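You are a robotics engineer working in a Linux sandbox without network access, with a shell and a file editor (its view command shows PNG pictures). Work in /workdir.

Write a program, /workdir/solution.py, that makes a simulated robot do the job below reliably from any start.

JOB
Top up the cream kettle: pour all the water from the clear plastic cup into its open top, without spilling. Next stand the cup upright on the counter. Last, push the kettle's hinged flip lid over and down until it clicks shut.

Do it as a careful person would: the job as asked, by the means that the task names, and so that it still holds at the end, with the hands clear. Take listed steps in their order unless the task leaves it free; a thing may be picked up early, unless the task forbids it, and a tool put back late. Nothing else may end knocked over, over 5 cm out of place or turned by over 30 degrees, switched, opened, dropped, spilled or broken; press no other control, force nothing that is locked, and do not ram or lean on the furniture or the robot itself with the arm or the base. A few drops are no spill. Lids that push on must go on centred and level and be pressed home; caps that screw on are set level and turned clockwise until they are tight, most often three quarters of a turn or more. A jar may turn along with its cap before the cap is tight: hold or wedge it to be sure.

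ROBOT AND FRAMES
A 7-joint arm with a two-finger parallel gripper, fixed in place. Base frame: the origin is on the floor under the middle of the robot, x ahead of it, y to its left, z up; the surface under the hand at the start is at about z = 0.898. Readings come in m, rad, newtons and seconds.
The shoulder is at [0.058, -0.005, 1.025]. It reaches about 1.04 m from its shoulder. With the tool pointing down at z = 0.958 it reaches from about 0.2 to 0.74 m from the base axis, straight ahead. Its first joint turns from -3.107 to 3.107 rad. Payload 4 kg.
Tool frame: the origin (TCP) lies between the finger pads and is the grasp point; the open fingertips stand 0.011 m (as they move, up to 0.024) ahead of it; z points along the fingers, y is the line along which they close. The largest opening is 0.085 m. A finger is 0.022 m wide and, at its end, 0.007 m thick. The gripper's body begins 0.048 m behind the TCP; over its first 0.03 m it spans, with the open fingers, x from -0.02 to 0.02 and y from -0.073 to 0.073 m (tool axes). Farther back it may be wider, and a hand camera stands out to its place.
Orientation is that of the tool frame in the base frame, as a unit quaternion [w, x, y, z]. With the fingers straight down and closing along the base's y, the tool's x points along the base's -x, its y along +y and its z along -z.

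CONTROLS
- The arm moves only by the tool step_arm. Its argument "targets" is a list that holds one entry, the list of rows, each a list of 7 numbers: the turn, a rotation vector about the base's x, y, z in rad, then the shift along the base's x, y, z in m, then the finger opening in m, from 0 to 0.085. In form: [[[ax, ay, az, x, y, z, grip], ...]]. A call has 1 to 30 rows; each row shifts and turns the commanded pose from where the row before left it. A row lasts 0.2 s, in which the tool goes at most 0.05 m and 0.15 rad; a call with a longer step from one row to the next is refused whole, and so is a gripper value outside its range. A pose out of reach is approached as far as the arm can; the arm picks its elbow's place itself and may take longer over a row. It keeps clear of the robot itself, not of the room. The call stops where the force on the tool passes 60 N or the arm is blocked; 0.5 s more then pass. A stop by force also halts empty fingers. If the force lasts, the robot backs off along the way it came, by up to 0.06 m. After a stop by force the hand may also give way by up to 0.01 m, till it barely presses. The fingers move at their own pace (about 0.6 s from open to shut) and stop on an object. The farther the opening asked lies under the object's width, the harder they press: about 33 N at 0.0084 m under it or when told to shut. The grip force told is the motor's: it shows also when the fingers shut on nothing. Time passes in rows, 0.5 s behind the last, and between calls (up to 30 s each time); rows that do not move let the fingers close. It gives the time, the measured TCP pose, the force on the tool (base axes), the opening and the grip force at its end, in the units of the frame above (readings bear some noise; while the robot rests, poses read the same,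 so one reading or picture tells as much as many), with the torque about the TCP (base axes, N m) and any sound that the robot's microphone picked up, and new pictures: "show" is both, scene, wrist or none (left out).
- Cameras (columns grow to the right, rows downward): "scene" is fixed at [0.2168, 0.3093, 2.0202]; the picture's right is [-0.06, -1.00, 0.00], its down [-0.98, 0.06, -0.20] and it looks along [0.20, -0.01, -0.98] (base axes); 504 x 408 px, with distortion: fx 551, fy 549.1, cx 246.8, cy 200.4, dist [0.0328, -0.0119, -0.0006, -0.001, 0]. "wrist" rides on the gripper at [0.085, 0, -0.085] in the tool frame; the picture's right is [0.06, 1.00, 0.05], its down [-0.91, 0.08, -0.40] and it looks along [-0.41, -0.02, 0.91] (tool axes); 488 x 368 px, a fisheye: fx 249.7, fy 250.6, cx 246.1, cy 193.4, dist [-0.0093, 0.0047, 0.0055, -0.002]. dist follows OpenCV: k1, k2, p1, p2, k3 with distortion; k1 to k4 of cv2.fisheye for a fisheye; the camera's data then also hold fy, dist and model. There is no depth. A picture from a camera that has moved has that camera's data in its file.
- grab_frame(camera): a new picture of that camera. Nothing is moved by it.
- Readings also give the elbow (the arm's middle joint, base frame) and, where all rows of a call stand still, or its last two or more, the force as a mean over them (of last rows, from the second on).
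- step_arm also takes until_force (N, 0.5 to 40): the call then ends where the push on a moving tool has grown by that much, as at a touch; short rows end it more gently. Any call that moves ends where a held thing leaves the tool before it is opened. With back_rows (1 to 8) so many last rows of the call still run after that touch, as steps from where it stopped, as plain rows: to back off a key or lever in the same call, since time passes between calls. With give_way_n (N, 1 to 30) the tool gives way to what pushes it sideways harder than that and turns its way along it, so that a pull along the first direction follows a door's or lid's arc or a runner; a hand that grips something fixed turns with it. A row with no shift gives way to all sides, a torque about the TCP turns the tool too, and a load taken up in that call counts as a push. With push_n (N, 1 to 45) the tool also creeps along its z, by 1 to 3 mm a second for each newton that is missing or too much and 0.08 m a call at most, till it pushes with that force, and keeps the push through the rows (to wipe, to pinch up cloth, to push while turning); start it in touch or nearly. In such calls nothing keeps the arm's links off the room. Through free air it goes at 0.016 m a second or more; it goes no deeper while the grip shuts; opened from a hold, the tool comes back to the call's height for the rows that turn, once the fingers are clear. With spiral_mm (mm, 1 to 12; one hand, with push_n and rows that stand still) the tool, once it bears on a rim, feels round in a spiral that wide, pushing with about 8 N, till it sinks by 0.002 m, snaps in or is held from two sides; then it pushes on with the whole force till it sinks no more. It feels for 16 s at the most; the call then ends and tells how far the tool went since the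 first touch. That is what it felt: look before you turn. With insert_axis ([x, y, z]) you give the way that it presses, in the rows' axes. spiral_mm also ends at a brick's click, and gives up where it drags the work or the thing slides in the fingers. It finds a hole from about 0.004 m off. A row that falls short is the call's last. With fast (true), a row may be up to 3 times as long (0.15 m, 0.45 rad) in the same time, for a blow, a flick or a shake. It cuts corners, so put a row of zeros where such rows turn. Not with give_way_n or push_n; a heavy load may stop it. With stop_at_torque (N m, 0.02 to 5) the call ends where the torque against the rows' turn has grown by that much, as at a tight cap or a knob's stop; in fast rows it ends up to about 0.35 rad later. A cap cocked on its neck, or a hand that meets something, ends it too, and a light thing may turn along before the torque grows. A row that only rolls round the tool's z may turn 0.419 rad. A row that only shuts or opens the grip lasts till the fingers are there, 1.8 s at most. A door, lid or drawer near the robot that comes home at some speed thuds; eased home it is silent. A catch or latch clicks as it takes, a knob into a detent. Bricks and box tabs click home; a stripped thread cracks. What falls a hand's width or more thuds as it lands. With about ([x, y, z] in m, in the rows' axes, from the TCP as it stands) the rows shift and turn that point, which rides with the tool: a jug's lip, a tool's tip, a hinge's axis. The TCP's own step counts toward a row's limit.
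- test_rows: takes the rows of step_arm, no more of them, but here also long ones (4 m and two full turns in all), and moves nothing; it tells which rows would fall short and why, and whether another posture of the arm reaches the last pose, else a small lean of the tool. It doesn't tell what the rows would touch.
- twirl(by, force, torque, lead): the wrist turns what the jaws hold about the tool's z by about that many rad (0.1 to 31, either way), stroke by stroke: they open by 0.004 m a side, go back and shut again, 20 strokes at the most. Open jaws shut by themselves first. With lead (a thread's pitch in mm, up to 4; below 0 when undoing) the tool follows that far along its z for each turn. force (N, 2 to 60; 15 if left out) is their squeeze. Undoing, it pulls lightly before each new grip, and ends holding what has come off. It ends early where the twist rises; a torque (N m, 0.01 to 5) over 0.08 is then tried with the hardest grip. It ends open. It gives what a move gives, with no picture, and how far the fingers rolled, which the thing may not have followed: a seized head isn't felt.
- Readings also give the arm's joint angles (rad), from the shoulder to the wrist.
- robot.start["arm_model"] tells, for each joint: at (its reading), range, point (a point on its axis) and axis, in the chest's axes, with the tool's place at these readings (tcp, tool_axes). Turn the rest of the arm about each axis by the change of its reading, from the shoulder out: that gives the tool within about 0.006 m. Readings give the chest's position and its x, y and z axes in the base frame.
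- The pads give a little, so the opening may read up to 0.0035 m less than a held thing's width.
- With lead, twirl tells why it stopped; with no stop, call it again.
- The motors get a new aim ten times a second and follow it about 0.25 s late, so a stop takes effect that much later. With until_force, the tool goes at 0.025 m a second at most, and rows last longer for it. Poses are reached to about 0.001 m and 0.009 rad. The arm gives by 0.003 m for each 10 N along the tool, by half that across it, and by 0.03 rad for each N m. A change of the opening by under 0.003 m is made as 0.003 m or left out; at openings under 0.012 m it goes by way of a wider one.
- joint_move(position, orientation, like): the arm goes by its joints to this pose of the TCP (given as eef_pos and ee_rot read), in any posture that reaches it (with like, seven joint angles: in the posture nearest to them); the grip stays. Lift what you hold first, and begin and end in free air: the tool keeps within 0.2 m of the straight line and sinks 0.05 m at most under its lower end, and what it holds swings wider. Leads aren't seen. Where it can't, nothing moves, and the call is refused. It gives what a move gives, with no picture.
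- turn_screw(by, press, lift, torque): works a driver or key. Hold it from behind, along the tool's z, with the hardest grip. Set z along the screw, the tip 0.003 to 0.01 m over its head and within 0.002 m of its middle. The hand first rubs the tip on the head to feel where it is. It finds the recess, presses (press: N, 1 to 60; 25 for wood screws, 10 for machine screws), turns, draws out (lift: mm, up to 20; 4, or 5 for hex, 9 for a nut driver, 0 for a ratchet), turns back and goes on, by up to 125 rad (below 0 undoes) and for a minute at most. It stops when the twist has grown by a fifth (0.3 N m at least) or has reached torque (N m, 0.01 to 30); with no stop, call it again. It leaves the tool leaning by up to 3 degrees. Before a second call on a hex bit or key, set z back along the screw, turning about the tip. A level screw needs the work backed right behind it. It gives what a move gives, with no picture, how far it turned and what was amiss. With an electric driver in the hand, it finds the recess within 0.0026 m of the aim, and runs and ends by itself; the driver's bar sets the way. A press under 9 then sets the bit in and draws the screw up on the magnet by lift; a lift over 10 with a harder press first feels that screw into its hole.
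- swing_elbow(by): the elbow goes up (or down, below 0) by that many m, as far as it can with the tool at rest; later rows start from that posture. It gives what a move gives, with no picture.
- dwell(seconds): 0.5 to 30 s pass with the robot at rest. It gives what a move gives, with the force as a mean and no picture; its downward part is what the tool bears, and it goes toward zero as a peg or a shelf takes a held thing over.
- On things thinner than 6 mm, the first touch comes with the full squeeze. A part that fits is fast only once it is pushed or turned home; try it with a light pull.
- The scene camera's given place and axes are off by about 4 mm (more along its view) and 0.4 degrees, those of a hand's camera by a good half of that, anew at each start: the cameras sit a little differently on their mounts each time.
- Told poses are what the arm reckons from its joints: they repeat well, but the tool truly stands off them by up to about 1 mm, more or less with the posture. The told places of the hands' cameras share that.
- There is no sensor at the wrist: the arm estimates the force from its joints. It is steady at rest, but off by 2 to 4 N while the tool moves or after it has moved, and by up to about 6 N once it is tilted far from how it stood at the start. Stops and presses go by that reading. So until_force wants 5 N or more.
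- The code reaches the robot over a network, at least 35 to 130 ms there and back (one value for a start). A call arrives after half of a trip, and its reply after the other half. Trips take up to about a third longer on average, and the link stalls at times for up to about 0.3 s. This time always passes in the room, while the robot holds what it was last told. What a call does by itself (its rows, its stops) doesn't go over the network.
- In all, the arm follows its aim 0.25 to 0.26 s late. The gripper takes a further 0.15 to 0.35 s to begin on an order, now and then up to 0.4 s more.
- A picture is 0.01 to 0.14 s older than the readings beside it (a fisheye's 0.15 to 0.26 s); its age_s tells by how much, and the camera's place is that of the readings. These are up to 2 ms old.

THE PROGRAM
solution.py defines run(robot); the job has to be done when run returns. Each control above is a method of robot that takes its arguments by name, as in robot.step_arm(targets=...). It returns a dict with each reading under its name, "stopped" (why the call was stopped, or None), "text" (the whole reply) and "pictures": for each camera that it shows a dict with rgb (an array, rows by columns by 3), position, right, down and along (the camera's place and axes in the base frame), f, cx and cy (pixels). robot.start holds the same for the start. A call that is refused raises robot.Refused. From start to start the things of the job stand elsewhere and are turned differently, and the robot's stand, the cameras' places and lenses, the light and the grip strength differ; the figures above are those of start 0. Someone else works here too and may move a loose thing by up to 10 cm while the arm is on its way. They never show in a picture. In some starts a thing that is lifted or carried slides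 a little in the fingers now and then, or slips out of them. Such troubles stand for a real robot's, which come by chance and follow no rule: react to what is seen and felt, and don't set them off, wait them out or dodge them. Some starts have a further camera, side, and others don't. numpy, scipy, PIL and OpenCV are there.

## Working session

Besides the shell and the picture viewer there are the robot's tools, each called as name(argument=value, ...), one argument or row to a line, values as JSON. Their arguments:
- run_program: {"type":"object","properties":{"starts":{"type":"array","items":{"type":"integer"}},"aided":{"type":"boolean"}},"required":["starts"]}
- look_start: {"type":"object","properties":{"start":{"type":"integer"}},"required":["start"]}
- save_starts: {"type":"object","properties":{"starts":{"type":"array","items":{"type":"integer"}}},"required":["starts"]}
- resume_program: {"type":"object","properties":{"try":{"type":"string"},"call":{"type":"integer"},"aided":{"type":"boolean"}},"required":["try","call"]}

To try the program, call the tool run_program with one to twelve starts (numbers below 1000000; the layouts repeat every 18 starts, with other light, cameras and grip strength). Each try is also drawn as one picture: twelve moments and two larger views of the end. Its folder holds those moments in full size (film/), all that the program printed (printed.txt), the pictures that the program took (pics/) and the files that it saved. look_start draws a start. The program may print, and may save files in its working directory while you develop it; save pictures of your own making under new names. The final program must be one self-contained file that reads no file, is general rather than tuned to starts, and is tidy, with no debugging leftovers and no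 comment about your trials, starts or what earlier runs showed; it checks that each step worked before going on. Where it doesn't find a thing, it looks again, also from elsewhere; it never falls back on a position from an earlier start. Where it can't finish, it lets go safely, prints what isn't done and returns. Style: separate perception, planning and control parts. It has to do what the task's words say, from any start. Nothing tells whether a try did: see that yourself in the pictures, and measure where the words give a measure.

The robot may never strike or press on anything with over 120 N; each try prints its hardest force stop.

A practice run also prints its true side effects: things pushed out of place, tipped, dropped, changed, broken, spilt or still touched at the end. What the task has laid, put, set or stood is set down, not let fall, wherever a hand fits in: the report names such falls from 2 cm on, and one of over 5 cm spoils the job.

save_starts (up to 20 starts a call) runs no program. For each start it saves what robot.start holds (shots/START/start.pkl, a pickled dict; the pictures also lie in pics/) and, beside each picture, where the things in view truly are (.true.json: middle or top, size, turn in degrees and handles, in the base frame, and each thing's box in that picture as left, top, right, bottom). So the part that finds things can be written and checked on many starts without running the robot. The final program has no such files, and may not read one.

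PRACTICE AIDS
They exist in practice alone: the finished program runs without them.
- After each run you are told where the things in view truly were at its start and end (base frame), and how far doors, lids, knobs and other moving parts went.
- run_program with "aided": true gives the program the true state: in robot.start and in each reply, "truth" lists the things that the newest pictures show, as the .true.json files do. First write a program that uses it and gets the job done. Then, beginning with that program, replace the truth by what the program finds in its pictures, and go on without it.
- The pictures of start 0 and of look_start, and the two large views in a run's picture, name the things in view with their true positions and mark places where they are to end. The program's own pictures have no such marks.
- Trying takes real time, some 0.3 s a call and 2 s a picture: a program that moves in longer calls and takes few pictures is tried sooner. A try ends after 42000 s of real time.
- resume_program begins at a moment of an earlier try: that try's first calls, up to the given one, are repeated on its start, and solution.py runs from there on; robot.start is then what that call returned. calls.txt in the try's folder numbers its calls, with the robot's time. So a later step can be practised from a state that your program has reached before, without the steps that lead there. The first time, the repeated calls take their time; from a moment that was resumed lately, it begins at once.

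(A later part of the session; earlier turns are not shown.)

```bash
cd /workdir && cat src/a_geometry.py && cat src/b_perception.py
```

```text
"""Pour the clear cup's water into the kettle, stand the cup on the counter, shut the kettle's lid.

Perception fits the outlines of the things to the pictures. Planning searches hand poses and arm
postures with a model of the robot. Control carries the plans out and checks every step.
Lengths are in m, angles in rad, forces in N; a pose is a 4 x 4 matrix in the base frame.
"""
import itertools
from dataclasses import dataclass, field

import cv2
import numpy as np
from scipy import ndimage, optimize
from scipy.spatial.transform import Rotation

# ======================================================================================
# Shapes and geometry
# ======================================================================================

UP = np.array([0.0, 0.0, 1.0])
DEG = np.pi / 180

CUP_RIM, CUP_FOOT, CUP_HEIGHT = 0.0407, 0.0345, 0.100     # radii and height
MUG_RIM, MUG_REACH, MUG_HEIGHT = 0.037, 0.078, 0.095      # MUG_REACH takes in the handle
KETTLE_RIM, KETTLE_SPOUT, KETTLE_HEIGHT = 0.0575, 0.080, 0.212
LID_HINGE = np.array([0.0585, 0.0, 0.003])                # from the rim's middle, x to the handle
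LID_RADIUS, LID_OPEN = 0.059, 82 * DEG
JAWS_OPEN = 0.085


def unit(v):
    return v / np.maximum(np.linalg.norm(v, axis=-1, keepdims=True), 1e-12)


def heading(angle):
    """Level unit vector(s) at this angle from the x axis."""
    return np.stack([np.cos(angle), np.sin(angle), np.zeros_like(angle)], -1)


def bearing(v):
    return np.arctan2(v[..., 1], v[..., 0])


def level_length(v):
    return np.hypot(v[..., 0], v[..., 1])


def full_circle(count):
    return np.arange(count) * 2 * np.pi / count


def rotation(vector):
    return Rotation.from_rotvec(vector).as_matrix()


def make_pose(axes, position):
    pose = np.eye(4)
    pose[:3, :3], pose[:3, 3] = axes, position
    return pose


def shifted(pose, by):
    pose = pose.copy()
    pose[..., :3, 3] += by
    return pose


def from_frame(pose, points):
    """Points given in the frame(s) of pose, in the frame that pose is given in."""
    origin = pose[..., None, :3, 3] if np.ndim(points) > 1 else pose[..., :3, 3]
    return points @ np.swapaxes(pose[..., :3, :3], -1, -2) + origin


def into_frame(pose, points):
    return (points - pose[:3, 3]) @ pose[:3, :3]


def pose_step(start, end):
    """The turn (a rotation vector) and the shift that lead from one pose to another."""
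    turn = end[..., :3, :3] @ np.swapaxes(start[..., :3, :3], -1, -2)
    return Rotation.from_matrix(turn).as_rotvec(), end[..., :3, 3] - start[..., :3, 3]


def between(start, end, count):
    """Evenly spaced poses after start, up to and with end."""
    turn, shift = pose_step(start, end)
    parts = np.arange(1, count + 1)[:, None] / count
    poses = shifted(np.tile(start, (count, 1, 1)), parts * shift)
    poses[:, :3, :3] = rotation(parts * turn) @ start[:3, :3]
    return list(poses)


def tool_axes(azimuth, dip):
    """The fingers point to azimuth, by dip under the level; they close level, the camera on top."""
    z = heading(azimuth) * np.cos(dip) - UP * np.sin(dip)
    x = heading(azimuth) * np.sin(dip) + UP * np.cos(dip)
    return np.column_stack([x, np.cross(z, x), z])


@dataclass
class Kettle:
    rim: np.ndarray          # the middle of its open top
    yaw: float               # the bearing of its handle and hinge
    lid: float = LID_OPEN

    def frame(self):
        return make_pose(rotation(self.yaw * UP), self.rim)

    def lid_frame(self, angle):
        """At the hinge; the lid lies along -x, and z leaves its outer face."""
        return self.frame() @ make_pose(rotation([0.0, angle, 0.0]), LID_HINGE)


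@dataclass
class Scene:
    """What is known of the workplace. The cup and the mugs are given by the middles of their rims."""
    counter: float
    kettle: Kettle = None
    cup: np.ndarray = None
    mugs: list = field(default_factory=list)


class Setback(Exception):
    """A step did not work out."""


# ======================================================================================
# Perception
# ======================================================================================

class View:
    """A picture with its camera. Pixels that show the robot (given as balls) count as unseen."""

    def __init__(self, picture, balls=(), correction=0.0):
        self.picture = picture
        axes = np.column_stack([picture["right"], picture["down"], picture["along"]])
        self.position = np.asarray(picture["position"]) + correction
        self.pose = make_pose(axes, self.position)
        rgb = cv2.GaussianBlur(np.asarray(picture["rgb"], np.float32), (0, 0), 1.0)
        tones = np.log(rgb / max(float(np.median(rgb)), 1.0) + 0.25)
        light, blue = tones.mean(2), tones[..., 2] - tones[..., 0]
        light[self.unseen(balls)] = np.nan
        (light_v, light_u), (blue_v, blue_u) = np.gradient(light), np.gradient(blue)
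        self.tones = np.dstack([light, blue + 0 * light])
        self.slopes = np.dstack([light_u, blue_u, light_v, blue_v])
        self.bends = np.dstack([cv2.Sobel(light, -1, du, dv) / 4 for du, dv in ((2, 0), (1, 1), (0, 2))])

    def unseen(self, balls):
        picture = self.picture
        rows, columns = np.indices(np.shape(picture["rgb"])[:2])
        mask = np.zeros(rows.shape, np.uint8)
        if picture.get("model") == "fisheye":
            mask[np.hypot(columns - picture["cx"], rows - picture["cy"]) > picture["f"]] = 1
        for *centre, radius in balls:
            ray = centre - self.position
            side = unit(np.cross(ray, self.pose[:3, 0]))
            edge = centre + radius * heading(full_circle(16))[:, :2] @ [side, np.cross(unit(ray), side)]
            pixels = self.project(edge)
            pixels = pixels[np.isfinite(pixels[:, 0])]
            if len(pixels) > 2 and np.linalg.norm(ray) > 1.5 * radius:
                cv2.fillPoly(mask, [np.round(pixels).astype(np.int32)], 1)
        return mask > 0

    def project(self, points):
        picture = self.picture
        x, y, z = np.moveaxis(into_frame(self.pose, points).astype(np.float32), -1, 0)
        k = [float(value) for value in picture.get("dist", [0] * 5)]
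        if picture.get("model") == "fisheye":
            radius = np.hypot(x, y) + 1e-9
            angle = np.arctan2(radius, z)
            square = np.where(angle < 1.4, angle ** 2, np.nan)
            scale = angle / radius * (1 + square * (k[0] + square * (k[1] + square * (k[2] + square * k[3]))))
            u, v = x * scale, y * scale
        else:
            z = np.where(z > 0.8 * np.hypot(x, y), z, np.nan)
            x, y = x / z, y / z
            square = x * x + y * y
            scale = 1 + square * (k[0] + square * (k[1] + square * k[4])) + 2 * (k[2] * y + k[3] * x)
            u, v = x * scale + k[3] * square, y * scale + k[2] * square
        return np.stack([picture["f"] * u + picture["cx"], picture.get("fy", picture["f"]) * v + picture["cy"]], -1)

    @staticmethod
    def sample(image, pixels):
        """The image's channels at the pixels; NaN where nothing is seen."""
        count = pixels.size // 2
        table = np.resize(np.nan_to_num(pixels, nan=-9.0).astype(np.float32), (count // 1024 + 1, 1024, 2))
        values = cv2.remap(image, table, None, cv2.INTER_LINEAR, borderValue=(np.nan,) * 4)
        return values.reshape(-1, image.shape[2])[:count].T.reshape(-1, *pixels.shape[:-1])

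    def tone(self, points):
        """Lightness and blueness, both logarithmic, where the points appear."""
        return self.sample(self.tones, self.project(points))

    def darkness(self, points):
        return np.clip((-0.05 - self.tone(points)[0]) / 0.3, 0, 1)

    def trace(self, curve):
        pixels = self.project(curve)
        along = unit(np.gradient(pixels, axis=-2))
        return pixels, -along[..., 1], along[..., 0]

    def line(self, curve):
        """How much of a thin bright line there is at each point of a curve."""
        pixels, u, v = self.trace(curve)
        uu, uv, vv = self.sample(self.bends, pixels)
        return -(uu * u * u + 2 * uv * u * v + vv * v * v)

    def edge(self, curve):
        """How steeply lightness and blueness rise inward across a curve that is seen anticlockwise."""
        pixels, u, v = self.trace(curve)
        slopes = self.sample(self.slopes, pixels)
        return -(slopes[:2] * u + slopes[2:] * v)


def saturate(values, scale):
    return values / (np.abs(values) + scale)


def seen_mean(values):
    """The mean over the last axis of what is seen; it fades to 0 where little is."""
    return np.nansum(values, -1) / np.maximum(np.isfinite(values).sum(-1), 0.6 * values.shape[-1])


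def pooled(values):
    """One score from those of several views; a view that doesn't show the place gives NaN."""
    values = np.array(values)
    return np.nansum(values, 0) / (np.isfinite(values).sum(0) + 0.3)


def where_seen(view, poses, score):
    return np.where(np.isfinite(view.tone(poses[:, :3, 3])[0]), score, np.nan)


def varied(pose, changes):
    """Copies of a pose, each shifted and turned in its own frame by a row of six numbers."""
    steps = np.tile(np.eye(4), (len(changes), 1, 1))
    steps[:, :3, 3], steps[:, :3, :3] = changes[:, :3], rotation(changes[:, 3:])
    return pose @ steps


def best_fit(match, pose, spread, tries=3000):
    """The pose, within about spread (six numbers) of the given one, that matches best; and its score."""
    random = np.random.default_rng(0)
    spread = np.array(spread, float)
    changes = np.vstack([np.zeros(6), random.uniform(-1, 1, (tries, 6)) * spread])
    for size in np.geomspace(0.2, 0.01, 9):
        leaders = changes[np.argsort(-np.nan_to_num(match(varied(pose, changes))))[:20]]
        parents, one, other = leaders[random.integers(20, size=(3, 400))]
        children = parents + 0.5 * (one - other) * random.random((400, 1)) + random.normal(size=(400, 6)) * size * spread
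        changes = np.vstack([leaders, np.clip(children, -1.3 * spread, 1.3 * spread)])
    poses = varied(pose, changes)
    scores = np.nan_to_num(match(poses))
    return poses[np.argmax(scores)], scores.max()


def best_places(match, height, step, count, near=None):
    """The best distinct upright poses at a height, all over the robot's reach or near a place."""
    centre, reach = (np.zeros(3), 0.95) if near is None else (near, 0.16)
    offsets = np.arange(-reach, reach, step)
    places = np.array([(centre[0] + x, centre[1] + y, height) for x in offsets for y in offsets])
    places = places[(level_length(places - centre) < reach) & (level_length(places) > 0.24) & (places[:, 0] > -0.1)]
    poses = shifted(np.tile(np.eye(4), (len(places), 1, 1)), places)
    scores = np.concatenate([match(part) for part in np.array_split(poses, len(poses) // 4000 + 1)])
    found = []
    for _ in range(count):
        found.append(poses[np.argmax(scores)])
        scores[level_length(places - found[-1][:3, 3]) < 0.06] = -np.inf
    return found


def ring(radius, height, count):
    return heading(full_circle(count)) * radius + height * UP


def facing(view, poses):
    """The poses turned about their z so that x points to the camera, and the camera's place in them."""
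    camera = np.einsum("ni,nij->nj", view.position - poses[:, :3, 3], poses[:, :3, :3])
    return varied(poses, bearing(camera)[:, None] * np.eye(6)[5]), level_length(camera), camera[:, 2]


def flanks(view, poses, top, foot, depth):
    """The outline of a beaker under its rim: left side, foot and right side, anticlockwise."""
    poses, away, above = facing(view, poses)
    ratio = (top + (top - foot) * above / depth) / np.maximum(away, 1e-6)
    limit = np.arccos(np.where(ratio < 0.9, ratio, np.nan))[:, None]
    down = np.linspace(0.15, 0.9, 8)
    parts = np.r_[down, np.ones(8), down[::-1]]
    angles = limit * np.r_[-np.ones(8), np.linspace(-0.9, 0.9, 8), np.ones(8)]
    return from_frame(poses, heading(angles) * (top + (foot - top) * parts[:, None]) - UP * depth * parts[:, None])


def cup_outline_match(view, poses):
    """How well the cup's thin bright rim and its sides lie on lines and edges of the picture."""
    rim = seen_mean(saturate(view.line(from_frame(poses, ring(CUP_RIM, 0, 64))), 0.015))
    light, blue = view.edge(flanks(view, poses, CUP_RIM + 0.0003, CUP_FOOT, CUP_HEIGHT))
    sides = saturate(np.maximum(light + blue, 0), 0.04)
    weight = np.isfinite(sides).mean(-1) / 3
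    return (1 - weight) * rim + weight * seen_mean(sides)


def cup_likeness(view, poses):
    """How much a place looks like the cup: a pale, slightly blue beaker with nothing dark in it."""
    turned = facing(view, poses)[0]
    far_rim = from_frame(turned, heading(np.linspace(60, 300, 14) * DEG) * CUP_RIM)
    edges = [view.edge(curve)[1] for curve in (far_rim, flanks(view, poses, CUP_RIM, CUP_FOOT, CUP_HEIGHT))]
    inside = from_frame(turned, np.vstack([ring(0.024, height, 5) for height in (0, -0.04, -0.07)]))
    light, blue = view.tone(inside)
    uneven = seen_mean(np.abs(light - seen_mean(light)[:, None]) + np.abs(blue - seen_mean(blue)[:, None]))
    around = view.tone(from_frame(turned, ring(0.075, -0.03, 10)))[1]
    tint = np.clip(seen_mean(blue) - seen_mean(around), -0.3, 0.3)
    return where_seen(view, poses, seen_mean(saturate(np.hstack(edges), 0.03)) + tint - 1.5 * uneven)


def mug_likeness(view, poses):
    """How much a place looks like a mug: a bright rim, and sharp edges down its sides."""
    rim = seen_mean(saturate(view.line(from_frame(poses, ring(MUG_RIM, 0, 24))), 0.05))
    light, blue = view.edge(flanks(view, poses, MUG_RIM + 0.002, MUG_RIM + 0.001, MUG_HEIGHT))
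    sides = saturate(np.hypot(light, blue), 0.08)
    weight = np.isfinite(sides).mean(-1) / 3
    return where_seen(view, poses, (1 - weight) * rim + weight * seen_mean(sides))


def kettle_likeness(view, poses):
    """How much a place looks like the kettle: a dark top over a light body on a dark round base."""
    turned = facing(view, poses)[0]
    front, half = heading(np.linspace(-60, 60, 5) * DEG), heading(np.linspace(-95, 95, 9) * DEG)
    top, body, base, counter = (seen_mean(view.darkness(from_frame(turned, points))) for points in (
        np.vstack([ring(0.044, 0, 10), ring(0.02, 0, 4)]),
        np.vstack([front * (0.06 + 0.1 * depth) - UP * depth for depth in (0.04, 0.09, 0.14)]),
        half * 0.086 + UP * (0.013 - KETTLE_HEIGHT), half * 0.112 - UP * KETTLE_HEIGHT))
    return where_seen(view, poses, np.sqrt((0.15 + 0.85 * top) * (1 - body) * base * (1 - counter)))


def kettle_rim():
    """The middle line of the kettle's rim, with its spout, but for the part that the lid hides."""
    angles = np.linspace(45, 315, 70) * DEG
    spout = (KETTLE_SPOUT - KETTLE_RIM) * np.exp(-(np.abs(angles - np.pi) / (17 * DEG)) ** 1.6)
    return heading(angles) * (KETTLE_RIM + spout[:, None])


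def lid_face(angle):
    """Points on the lid, in the kettle's frame."""
    points = np.vstack([ring(0.046, 0, 12), ring(0.025, 0, 5)]) + [-LID_RADIUS, 0, 0.002]
    return points @ rotation([0.0, angle, 0.0]).T + LID_HINGE


def kettle_rim_match(view, poses):
    return seen_mean(saturate(view.line(from_frame(poses, kettle_rim())), 0.1)
                     + saturate(-view.edge(from_frame(poses, 0.955 * kettle_rim()))[0], 0.15)) / 2


def kettle_turn_match(view, poses):
    """As kettle_likeness, and with the black handle, the open lid and the spout in their places."""
    handle = np.array([(0.085, 0, -0.014), (0.1, 0, -0.014), (0.115, 0, -0.02), (0.123, 0, -0.04),
                       (0.126, 0, -0.07), (0.128, 0, -0.1), (0.125, 0, -0.135), (0.105, 0, -0.15)])
    dark = sum(seen_mean(view.darkness(from_frame(poses, points))) for points in (handle, lid_face(LID_OPEN)))
    return (2 * kettle_likeness(view, poses) + dark + kettle_rim_match(view, poses)) / 5


def in_all(views, match):
    return lambda poses: pooled([match(view, poses) for view in views])


def find_kettle(views, counter, near=None):
    """The open kettle to within a centimetre or so."""
    places = best_places(in_all(views, kettle_likeness), counter + KETTLE_HEIGHT, 0.009, 2, near)
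    fits = [best_fit(in_all(views, kettle_turn_match), place, [0.015, 0.015, 0.015, 0, 0, np.pi]) for place in places]
    pose, score = max(fits, key=lambda fit: fit[1])
    return Kettle(pose[:3, 3], bearing(pose[:3, 0])), [f[1] for f in fits]


def find_beakers(views, likeness, height, count, near=None):
    """The likeliest rims of cups or mugs, as (score, middle)."""
    match = in_all(views, likeness)
    fits = [best_fit(match, place, [0.01, 0.01, 0.012, 0, 0, 0], 300) for place in best_places(match, height, 0.005, count, near)]
    return sorted(((score, pose[:3, 3]) for pose, score in fits), key=lambda fit: -fit[0])
```

```bash
cd /workdir && cat src/c_planning.py && cat src/d_arm.py
```

```text
# ======================================================================================
# Planning
# ======================================================================================

# The hand as balls (x, y, z, radius) in the tool frame.
HAND_BODY = [(0, 0, -0.10, 0.043), (0, 0, -0.14, 0.048), (0, 0, -0.18, 0.048), (0, 0, -0.22, 0.05),
             (0, 0, -0.26, 0.055), (0, 0, -0.31, 0.06), (-0.04, 0, -0.112, 0.026),
             (0.09, 0, -0.097, 0.025), (0.06, 0.03, -0.155, 0.026), (0.06, -0.03, -0.155, 0.026)]
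OPEN_FINGER = [(0.047, 0.0, 0.014), (0.052, -0.025, 0.016), (0.057, -0.045, 0.02), (0.052, -0.07, 0.022)]
SHUT_FINGER = [(0.002, 0.012, 0.013), (0.008, -0.012, 0.016), (0.02, -0.035, 0.022), (0.035, -0.06, 0.024)]
OPEN_HAND, SHUT_HAND = (np.array(HAND_BODY + [(0, side * y, z, r) for y, z, r in finger for side in (1, -1)])
                        for finger in (OPEN_FINGER, SHUT_FINGER))
FINGERTIPS = np.array([(x, y, 0.024) for x in (-0.011, 0.011) for y in (-0.007, 0.007)])
WRIST = np.array([0.0, 0.0, -0.31])
WRIST_REACH = (0.27, 0.70)
ARM_RADIUS = 0.055
# The robot's column, camera mast and mast head as (end, end, radius).
ROBOT_FRAME = [((0.06, 0.0, 0.7), (0.06, 0.0, 1.03), 0.055), ((-0.05, 0.165, 0.7), (-0.05, 0.165, 1.5), 0.035),
               ((-0.02, 0.11, 1.56), (-0.02, 0.22, 1.56), 0.075)]

GRASP_DEPTH = 0.040                       # of the grasp point under the cup's rim
GRASP_DIPS = np.array([10, 17, 25, 33]) * DEG
PALM_ROOM = 0.049                         # how far the rim may come in behind the grasp point
STANDOFF, HOVER = 0.07, 0.10              # the hand waits this far before and over the grasp
POUR_TILTS = np.array([0, 15, 30, 40, 50, 60, 70, 80, 90, 100, 108]) * DEG
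POUR_GAP = 0.013                          # kept between the kettle and the hand or cup
LID_SPOT = np.array([-0.085, 0.0, 0.005])  # where the fingertips push, in the lid's frame


class ArmModel:
    """The arm's kinematics, for many postures (rows of joint angles) at once."""

    def __init__(self, start):
        model = start["arm_model"]
        chest = make_pose(np.array(start["chest axes"]).T, start["chest position"])
        self.zero = np.array(model["at"])
        self.low, self.high = np.array(model["range"]).T
        self.points = from_frame(chest, np.array(model["point"]))
        self.axes = unit(np.array(model["axis"]) @ chest[:3, :3].T)
        axes = Rotation.from_matrix(chest[:3, :3] @ np.array(model["tool_axes"]).T).as_matrix()
        self.tool = make_pose(axes, from_frame(chest, np.array(model["tcp"])))
        self.shoulder = self.points[1]

    def forward(self, q):
        """The tool's poses, and a point on each joint's axis with that axis."""
        frame = np.tile(np.eye(4), (len(q), 1, 1))
        points, axes = [], []
        for point, axis, angle in zip(self.points, self.axes, (q - self.zero).T):
            points.append(from_frame(frame, point))
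            axes.append(frame[:, :3, :3] @ axis)
            frame[:, :3, :3] = frame[:, :3, :3] @ rotation(angle[:, None] * axis)
            frame[:, :3, 3] = points[-1] - frame[:, :3, :3] @ point
        return frame @ self.tool, np.stack(points, 1), np.stack(axes, 1)

    def solve(self, q, goals, rounds):
        """The postures nearest to q that reach the goals, and by how much they miss them."""
        lever = 0.3
        for remaining in range(rounds, -1, -1):
            tool, points, axes = self.forward(q)
            turn, shift = pose_step(tool, goals)
            error = np.hstack([shift, lever * turn])
            if remaining:
                rates = np.concatenate([np.cross(axes, tool[:, None, :3, 3] - points), lever * axes], 2)
                damped = rates.transpose(0, 2, 1) @ rates + 1e-4 * np.eye(6)
                step = (rates @ np.linalg.solve(damped, error[..., None]))[..., 0]
                step /= np.maximum(1, np.abs(step).max(1, keepdims=True) / 0.5)
                q = np.clip(q + step, self.low, self.high)
        return q, np.linalg.norm(error, axis=1)

    def postures(self, goals):
        """Various elbow-up postures for the goals, and the index of each one's goal."""
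        seeds = np.array([(swing, 0.5, swing, 1.7, roll, bend, -roll) for swing in (-1.1, -0.5, 0.0, 0.6)
                          for roll in (-1.6, 0.0, 1.6) for bend in (-1.0, 1.0)])
        index = np.repeat(np.arange(len(goals)), len(seeds))
        q = np.tile(seeds, (len(goals), 1))
        q[:, 0] += bearing(from_frame(goals, WRIST) - self.shoulder)[index]
        q, miss = self.solve(q, goals[index], 20)
        good = np.flatnonzero((miss < 0.001) & (self.slack(q) > 0.05))
        _, distinct = np.unique(np.column_stack([index, np.round(q / 0.5)])[good], axis=0, return_index=True)
        return q[good[distinct]], index[good[distinct]]

    def links(self, q):
        """Points along the upper arm and the forearm."""
        joints = self.forward(q)[1]
        shoulder, elbow, wrist = joints[:, 1], joints[:, 3], joints[:, 5]
        return np.concatenate([np.linspace(shoulder, elbow, 8), np.linspace(elbow, wrist, 7)[1:-1]])

    def balls(self, q, pose, hand):
        """The whole arm, in one posture, as balls in the base frame."""
        return np.vstack([np.column_stack([from_frame(pose, hand[:, :3]), hand[:, 3]]),
                          [(*point, ARM_RADIUS) for point in self.links(q[None])[:, 0]]])

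    def slack(self, q):
        """How far the joints are from their ends. The elbow's bend is well predicted, so it needs less."""
        return (np.minimum(q - self.low, self.high - q) * [1, 1, 1, 3, 1, 1.5, 1]).min(-1)

    def stretch(self, poses):
        return np.linalg.norm(from_frame(poses, WRIST) - self.shoulder, axis=-1)

    def spans(self, poses):
        stretch = self.stretch(poses)
        return (stretch > WRIST_REACH[0]) & (stretch < WRIST_REACH[1])


def cylinder_gap(radial, axial, radius, low, high):
    """Signed distance from a cylinder."""
    out, past = radial - radius, np.maximum(axial - high, low - axial)
    return np.minimum(np.maximum(out, past), 0) + np.hypot(np.maximum(out, 0), np.maximum(past, 0))


def segment_gap(points, start, end):
    start, span = np.array(start), np.subtract(end, start)
    part = np.clip((points - start) @ span / (span @ span), 0, 1)
    return np.linalg.norm(points - start - part[..., None] * span, axis=-1)


def kettle_gap(kettle, points, with_lid=True):
    """Distance from the kettle's body, spout, handle, base with its switch, and lid with its knob."""
    x, y, z = np.moveaxis(into_frame(kettle.frame(), points), -1, 0)
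    gaps = [cylinder_gap(np.hypot(x, y), z, 0.062 - 0.1 * np.minimum(z, 0), -1, 0),
            cylinder_gap(np.hypot(x + 0.06, y), z, 0.024, -0.1, 0),
            cylinder_gap(np.hypot(x - np.clip(x, 0.05, 0.125), y), z, 0.014, -0.17, 0),
            cylinder_gap(np.hypot(x, y), z, 0.125, -1, 0.045 - KETTLE_HEIGHT)]
    if with_lid:
        x, y, z = np.moveaxis(into_frame(kettle.lid_frame(kettle.lid), points), -1, 0)
        gaps += [cylinder_gap(np.hypot(x + LID_RADIUS, y), z, LID_RADIUS + 0.001, -0.01, 0.012),
                 cylinder_gap(np.hypot(x + 0.075, y), z, 0.012, 0, 0.026)]
    return np.min(gaps, 0)


def held_cup_balls(hold):
    """Points on the wall of the cup, whose pose in the tool frame is hold."""
    rings = [heading(full_circle(16)) * (CUP_RIM + part * (CUP_FOOT - CUP_RIM)) - UP * part * CUP_HEIGHT
             for part in (0, 0.33, 0.67, 1)]
    points = from_frame(hold, np.vstack(rings))
    return np.column_stack([points, np.full(len(points), 0.001)])


def grasp_pose(cup, azimuth, dip):
    short = max(CUP_RIM + (GRASP_DEPTH * np.sin(dip) - PALM_ROOM) / np.cos(dip), 0)
    return make_pose(tool_axes(azimuth, dip), cup - GRASP_DEPTH * UP - short * heading(azimuth))


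def backed_off(pose, by):
    """The pose drawn back, level, against the way that the fingers point."""
    return shifted(pose, -by * heading(bearing(pose[:3, 2])))


def upright_pose(hold, azimuth, rim):
    """The tool's pose, pointing to azimuth, that holds the cup upright with its rim's middle at rim."""
    axis = hold[:3, 2]
    ahead = unit(UP - axis[2] * axis)
    axes = rotation(azimuth * UP) @ np.array([ahead, np.cross(axis, ahead), axis])
    return make_pose(axes, rim - axes @ hold[:3, 3])


def carry_path(start, end, kettle):
    """Up from the counter at start, over the height of the open lid, and down to end over the kettle."""
    height = max(kettle.rim[2] + 2 * LID_RADIUS + CUP_HEIGHT - GRASP_DEPTH + 0.02, end[2, 3])
    lifted = shifted(start, UP * max(kettle.rim[2] - 0.02 - start[2, 3], 0))
    across = between(lifted, shifted(end, UP * (height - end[2, 3])), 10)
    away = [level_length(pose[:3, 3] - kettle.rim) > 0.17 for pose in across]
    climb = sum(away)
    crest = across[climb - 1] if climb else lifted
    crest = shifted(crest, UP * (height - crest[2, 3]))
    return (between(start, lifted, 3) + between(lifted, crest, 5) + between(crest, across[-1], 5)
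            + between(across[-1], end, 3))


def lid_push_pose(kettle, axes, angle, aside):
    """The pose in which the shut fingertips just touch the lid's outer face, the lid at angle."""
    lid = kettle.lid_frame(angle)
    tips = FINGERTIPS @ axes.T
    height = tips @ lid[:3, 2]
    weight = np.exp((height.min() - height) / 0.003)
    touch = weight @ tips / weight.sum()
    touch += lid[:3, 2] * (height.min() - touch @ lid[:3, 2])
    return make_pose(axes, from_frame(lid, LID_SPOT + [0, aside, 0]) - touch)


class Planner:
    """Chooses poses, postures and paths that are in reach and clear of the scene."""

    def __init__(self, model, scene):
        self.model, self.scene = model, scene

    def gap(self, points, with_cup=True, with_lid=True):
        """Distance of points from the things, the counter, the robot's frame and the workspace's bounds."""
        scene, shoulder = self.scene, self.model.shoulder
        gaps = [points[..., 2] - scene.counter]
        gaps += [segment_gap(points, start, end) - radius for start, end, radius in ROBOT_FRAME]
        gaps += [cylinder_gap(level_length(points - mug), points[..., 2], MUG_REACH, 0, mug[2]) for mug in scene.mugs]
        # Walls aren't modelled: the arm stays round the robot and on its ways to the things.
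        inside = [0.46 - level_length(points - shoulder),
                  0.16 - segment_gap(points[..., :2], shoulder[:2], self.model.tool[:2, 3])]
        if scene.kettle is not None:
            gaps.append(kettle_gap(scene.kettle, points, with_lid))
            inside.append(0.28 - segment_gap(points[..., :2], shoulder[:2], scene.kettle.rim[:2]))
            inside.append(0.36 - level_length(points - (shoulder + 2 * scene.kettle.rim) / 3))
        if scene.cup is not None:
            inside.append(0.16 - segment_gap(points[..., :2], shoulder[:2], scene.cup[:2]))
            if with_cup:
                gaps.append(cylinder_gap(level_length(points - scene.cup), points[..., 2], CUP_RIM, 0, scene.cup[2]))
        return np.minimum(np.min(gaps, 0), np.max(inside, 0))

    def hand_gap(self, poses, balls, **which):
        return (self.gap(from_frame(poses, balls[:, :3]), **which) - balls[:, 3]).min(-1)

    def arm_gap(self, q):
        return self.gap(self.model.links(q)[3:]).min(0) - ARM_RADIUS

    def posture_gap(self, q, balls):
        return np.minimum(self.hand_gap(self.model.forward(q)[0], balls), self.arm_gap(q))

    def follow_cost(self, q, paths):
        """How awkward each path is for the arm from the posture beside it; infinite where it fails."""
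        cost = np.full(len(q), np.inf)
        alive, travel = np.arange(len(q)), np.zeros(len(q))
        slack, gap = np.ones(len(q)), np.ones(len(q))
        for step in range(paths.shape[1]):
            if not len(alive):
                break
            moved, miss = self.model.solve(q, paths[alive, step], 3)
            travel[alive] += np.abs(moved - q).max(1) ** 2
            slack[alive] = np.minimum(slack[alive], self.model.slack(moved))
            gap[alive] = np.minimum(gap[alive], self.arm_gap(moved))
            good = (miss < 0.004) & (slack[alive] > 0.05) & (gap[alive] > 0.01)
            q, alive = moved[good], alive[good]
        cost[alive] = (0.3 * travel + 5 * np.maximum(0.5 - slack, 0) + 25 * np.maximum(0.07 - gap, 0))[alive]
        return cost

    def best(self, paths, costs, now, what):
        """The index of the best path, and the posture to begin it in."""
        if len(paths):
            paths = np.array(paths)
            q, index = self.model.postures(paths[:, 0])
            elbow_height = self.model.forward(q)[1][:, 3, 2]
            cost = (np.array(costs)[index] + self.follow_cost(q, paths[index])
                    + 0.15 * np.abs(q - now).max(1) - 2 * elbow_height)
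            if np.isfinite(cost).any():
                return index[np.argmin(cost)], q[np.argmin(cost)]
        raise Setback(f"there is no clear way to {what}")

    def joint_route(self, start, goal, balls):
        """Postures, in short steps, that lead from start to goal: the straight way, bent till it is clear."""
        random = np.random.default_rng(0)
        route = np.linspace(start, goal, 4)
        blend = np.array([np.interp(np.linspace(0, 3, 43), range(4), corner) for corner in np.eye(4)]).T
        ends = route[[0, -1]]
        needed = min(0.03, self.posture_gap(ends, balls).min() - 0.003)
        for attempt in range(12):
            if attempt not in (1, 2) and self.posture_gap(blend @ route, balls).min() > needed:
                corners = route if attempt else ends
                return [q for a, b in zip(corners, corners[1:])
                        for q in np.linspace(a, b, 2 + int(np.abs(b - a).max() / 0.9))[1:]]
            routes = np.tile(route, (120, 1, 1))
            routes[1:, 1:3] += random.normal(size=(119, 2, 7)) * random.uniform(0.05, 0.5, (119, 1, 1))
            routes[:, 1:3] = np.clip(routes[:, 1:3], self.model.low + 0.08, self.model.high - 0.08)
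            gaps = self.posture_gap((blend @ routes).reshape(-1, 7), balls).reshape(len(routes), -1)
            route = routes[np.argmin(np.linalg.norm(np.diff(routes, axis=1), axis=2).sum(1)
                                     + 200 * np.maximum(0.05 - gaps, 0).mean(1)
                                     + 100 * np.maximum(needed - gaps.min(1), 0))]
        raise Setback("the arm's way is blocked")

    def view(self, target, mount, distance, now, balls, azimuth=None, slope=75 * DEG):
        """A pose and posture from which the hand's camera, at mount in the tool frame, looks at target."""
        wanted = bearing(target - self.model.shoulder) if azimuth is None else azimuth
        tilt = np.arctan2(-mount[0, 2], mount[2, 2])
        paths, costs = [], []
        for turn, lean, far in itertools.product(np.arange(-90, 91, 22.5) * DEG, np.array([-25, -12, 0, 12]) * DEG,
                                                 (0.85, 1, 1.25)):
            axes = tool_axes(wanted + turn, slope + lean - tilt)
            pose = make_pose(axes, target - axes @ from_frame(mount, UP * distance * far))
            if self.model.spans(pose) and self.hand_gap(pose, balls) > 0.035:
                paths.append([pose])
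                costs.append(abs(turn) + 2 * abs(lean) + 2 * abs(far - 1))
        index, q = self.best(paths, costs, now, "a place to look from")
        return paths[index][0], q

    def pours(self, hold, count):
        """The best few ways to tip the held cup, its lip low over the opening: (cost, pose at each tilt)."""
        kettle = self.scene.kettle
        balls = np.vstack([OPEN_HAND, held_cup_balls(hold)])
        paths, costs, kinds = [], [], []
        for azimuth, swing in itertools.product(full_circle(36), np.array([-110, -90, -70, -50, 50, 70, 90, 110]) * DEG):
            towards = heading(azimuth + swing)
            upright = upright_pose(hold, azimuth, -CUP_RIM * towards)
            tipped = np.array([make_pose(turn, np.zeros(3))
                               for turn in rotation(POUR_TILTS[:, None] * np.cross(UP, towards))]) @ upright
            for aim in ([-0.008, 0, 0], [-0.016, 0, 0], [-0.012, 0.01, 0], [-0.012, -0.01, 0]):
                path = shifted(tipped, from_frame(kettle.frame(), np.array(aim)) - 0.012 * towards)
                if self.model.spans(shifted(path, 0.05 * UP)).all():
                    paths.append(path)
                    costs.append(30 * np.linalg.norm(aim))
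                    kinds.append((round(azimuth / (20 * DEG)), swing))
        if not paths:
            return []
        paths = np.array(paths)
        heights = np.full(paths.shape[:2], 0.03)
        tight = np.ones(heights.shape, bool)
        while tight.any():
            points = from_frame(shifted(paths[tight], heights[tight][:, None] * UP), balls[:, :3])
            lack = POUR_GAP - (kettle_gap(kettle, points) - balls[:, 3]).min(1)
            heights[tight] += np.where(lack > 0, np.maximum(lack, 0.003), 0)
            heights = np.maximum.accumulate(heights[:, ::-1], 1)[:, ::-1]
            tight[tight] = lack > 0
        paths = shifted(paths, heights[..., None] * UP)
        costs = (np.array(costs) + 50 * heights[:, POUR_TILTS > 45 * DEG].mean(1)
                 + 25 * np.maximum(self.model.stretch(paths).max(1) - 0.66, 0))
        good = self.model.spans(paths).all(1) & (self.hand_gap(paths, balls, with_cup=False).min(1) > 0.01)
        chosen = {}
        for index in np.argsort(costs):
            if good[index] and len(chosen) < count:
                chosen.setdefault(kinds[index], (costs[index], list(paths[index])))
        return list(chosen.values())

    def grasp(self, now):
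        """Azimuth and dip of a side grasp that suits the pour too, with the pose and posture before it."""
        cup = self.scene.cup
        grasps, paths, costs = [], [], []
        for dip in GRASP_DIPS:
            pours = self.pours(np.linalg.inv(grasp_pose(np.zeros(3), 0.0, dip)), 3)
            for azimuth in full_circle(36):
                grasp = grasp_pose(cup, azimuth, dip)
                before = backed_off(grasp, STANDOFF)
                way_in = np.array([shifted(before, HOVER * UP), before, grasp])
                gap = self.hand_gap(way_in, OPEN_HAND, with_cup=False).min()
                if gap < 0.005 or not self.model.spans(way_in).all():
                    continue
                for cost, pour in pours:
                    carry = carry_path(grasp, pour[0], self.scene.kettle)
                    if self.hand_gap(np.array(carry), OPEN_HAND, with_cup=False).min() > 0.005:
                        grasps.append((azimuth, dip))
                        paths.append(list(way_in) + carry + pour)
                        costs.append(cost + 100 * max(0.014 - gap, 0) + dip + 2 * self.model.stretch(before))
        index, q = self.best(paths, costs, now, "take the cup")
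        return (*grasps[index], paths[index][0], q)

    def deliveries(self, hold, pose, now):
        """Ways from the present pose to an empty cup, best first, as (carry path, pour path)."""
        balls = np.vstack([OPEN_HAND, held_cup_balls(hold)])
        ways = [(cost, carry_path(pose, pour[0], self.scene.kettle), pour) for cost, pour in self.pours(hold, 20)]
        ways = [way for way in ways if self.hand_gap(np.array(way[1][4:]), balls, with_cup=False).min() > 0.01]
        if not ways:
            return []
        paths = np.array([carry + pour for _, carry, pour in ways])
        costs = [way[0] for way in ways] + self.follow_cost(np.tile(now, (len(ways), 1)), paths)
        return [ways[index][1:] for index in np.argsort(costs) if np.isfinite(costs[index])]

    def lid_push(self, now):
        """The fingertips' path from behind the open lid to just short of shut, and the posture to begin in."""
        kettle = self.scene.kettle
        angles = np.linspace(kettle.lid + 22 * DEG, 5 * DEG, 20)
        paths, costs = [], []
        for turn, dip in itertools.product(np.arange(-60, 61, 10) * DEG, np.array([45, 50, 55, 60]) * DEG):
            if abs(turn) < 25 * DEG:
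                continue
            axes = tool_axes(kettle.yaw + np.pi + turn, dip)
            path = np.array([lid_push_pose(kettle, axes, angle, 0.029 * np.sign(turn)) for angle in angles])
            if self.model.spans(path).all() and self.hand_gap(path, SHUT_HAND, with_lid=False).min() > 0:
                paths.append(path)
                costs.append(abs(abs(turn) - 40 * DEG) + 3 * abs(dip - 55 * DEG))
        index, q = self.best(paths, costs, now, "push the lid")
        return list(paths[index]), q


# ======================================================================================
# Control
# ======================================================================================

class Arm:
    """Moves the robot through poses and keeps its latest readings."""

    def __init__(self, robot):
        self.robot = robot
        self.opening = JAWS_OPEN
        self.read(robot.start)

    def read(self, reply):
        w, x, y, z = reply["ee_rot"]
        self.reply = reply
        self.pose = make_pose(Rotation.from_quat([x, y, z, w]).as_matrix(), reply["eef_pos"])
        self.joints = np.array(reply["joint angles"])
        self.force = np.array(reply["wrist_force"])
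        self.width, self.squeeze = reply["grip_width"], reply["gripper_force"]

    def rows(self, path, speed, spin):
        """Rows that lead through the path at these speeds (m/s and rad/s) at most."""
        rows = []
        for start, end in zip([self.pose, *path], path):
            turn, shift = pose_step(start, end)
            count = int(max(np.linalg.norm(shift) / speed, np.linalg.norm(turn) / spin) / 0.2) + 1
            rows += [[*(turn / count).tolist(), *(shift / count).tolist(), self.opening]] * count
        return rows

    def send(self, rows, **options):
        """Runs rows; gives the reason if they were stopped."""
        for first in range(0, len(rows), 30):
            self.read(self.robot.step_arm(targets=[rows[first:first + 30]], **options))
            if self.reply["stopped"] or "out of reach" in self.reply["text"]:
                return self.reply["stopped"] or "a pose was out of reach"
        return None

    def follow(self, path, speed=0.15, spin=0.6, **options):
        stop = self.send(self.rows(path, speed, spin), **options)
        if stop:
            raise Setback(f"the arm stopped: {stop}")

    def can_follow(self, path):
        reply = self.robot.test_rows(targets=[self.rows(path, np.inf, np.inf)])
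        return "row" not in str(reply.get("would fall short", ""))

    def grip(self, opening):
        self.opening = float(np.clip(opening, 0, JAWS_OPEN))
        self.send([[0.0] * 6 + [self.opening]] * 2)

    def take_posture(self, pose, joints):
        x, y, z, w = Rotation.from_matrix(pose[:3, :3]).as_quat().tolist()
        self.read(self.robot.joint_move(position=pose[:3, 3].tolist(), orientation=[w, x, y, z], like=joints.tolist()))
        if self.reply["stopped"]:
            raise Setback(f"the arm stopped: {self.reply['stopped']}")

    def rest(self, seconds):
        self.read(self.robot.dwell(seconds=seconds))
```

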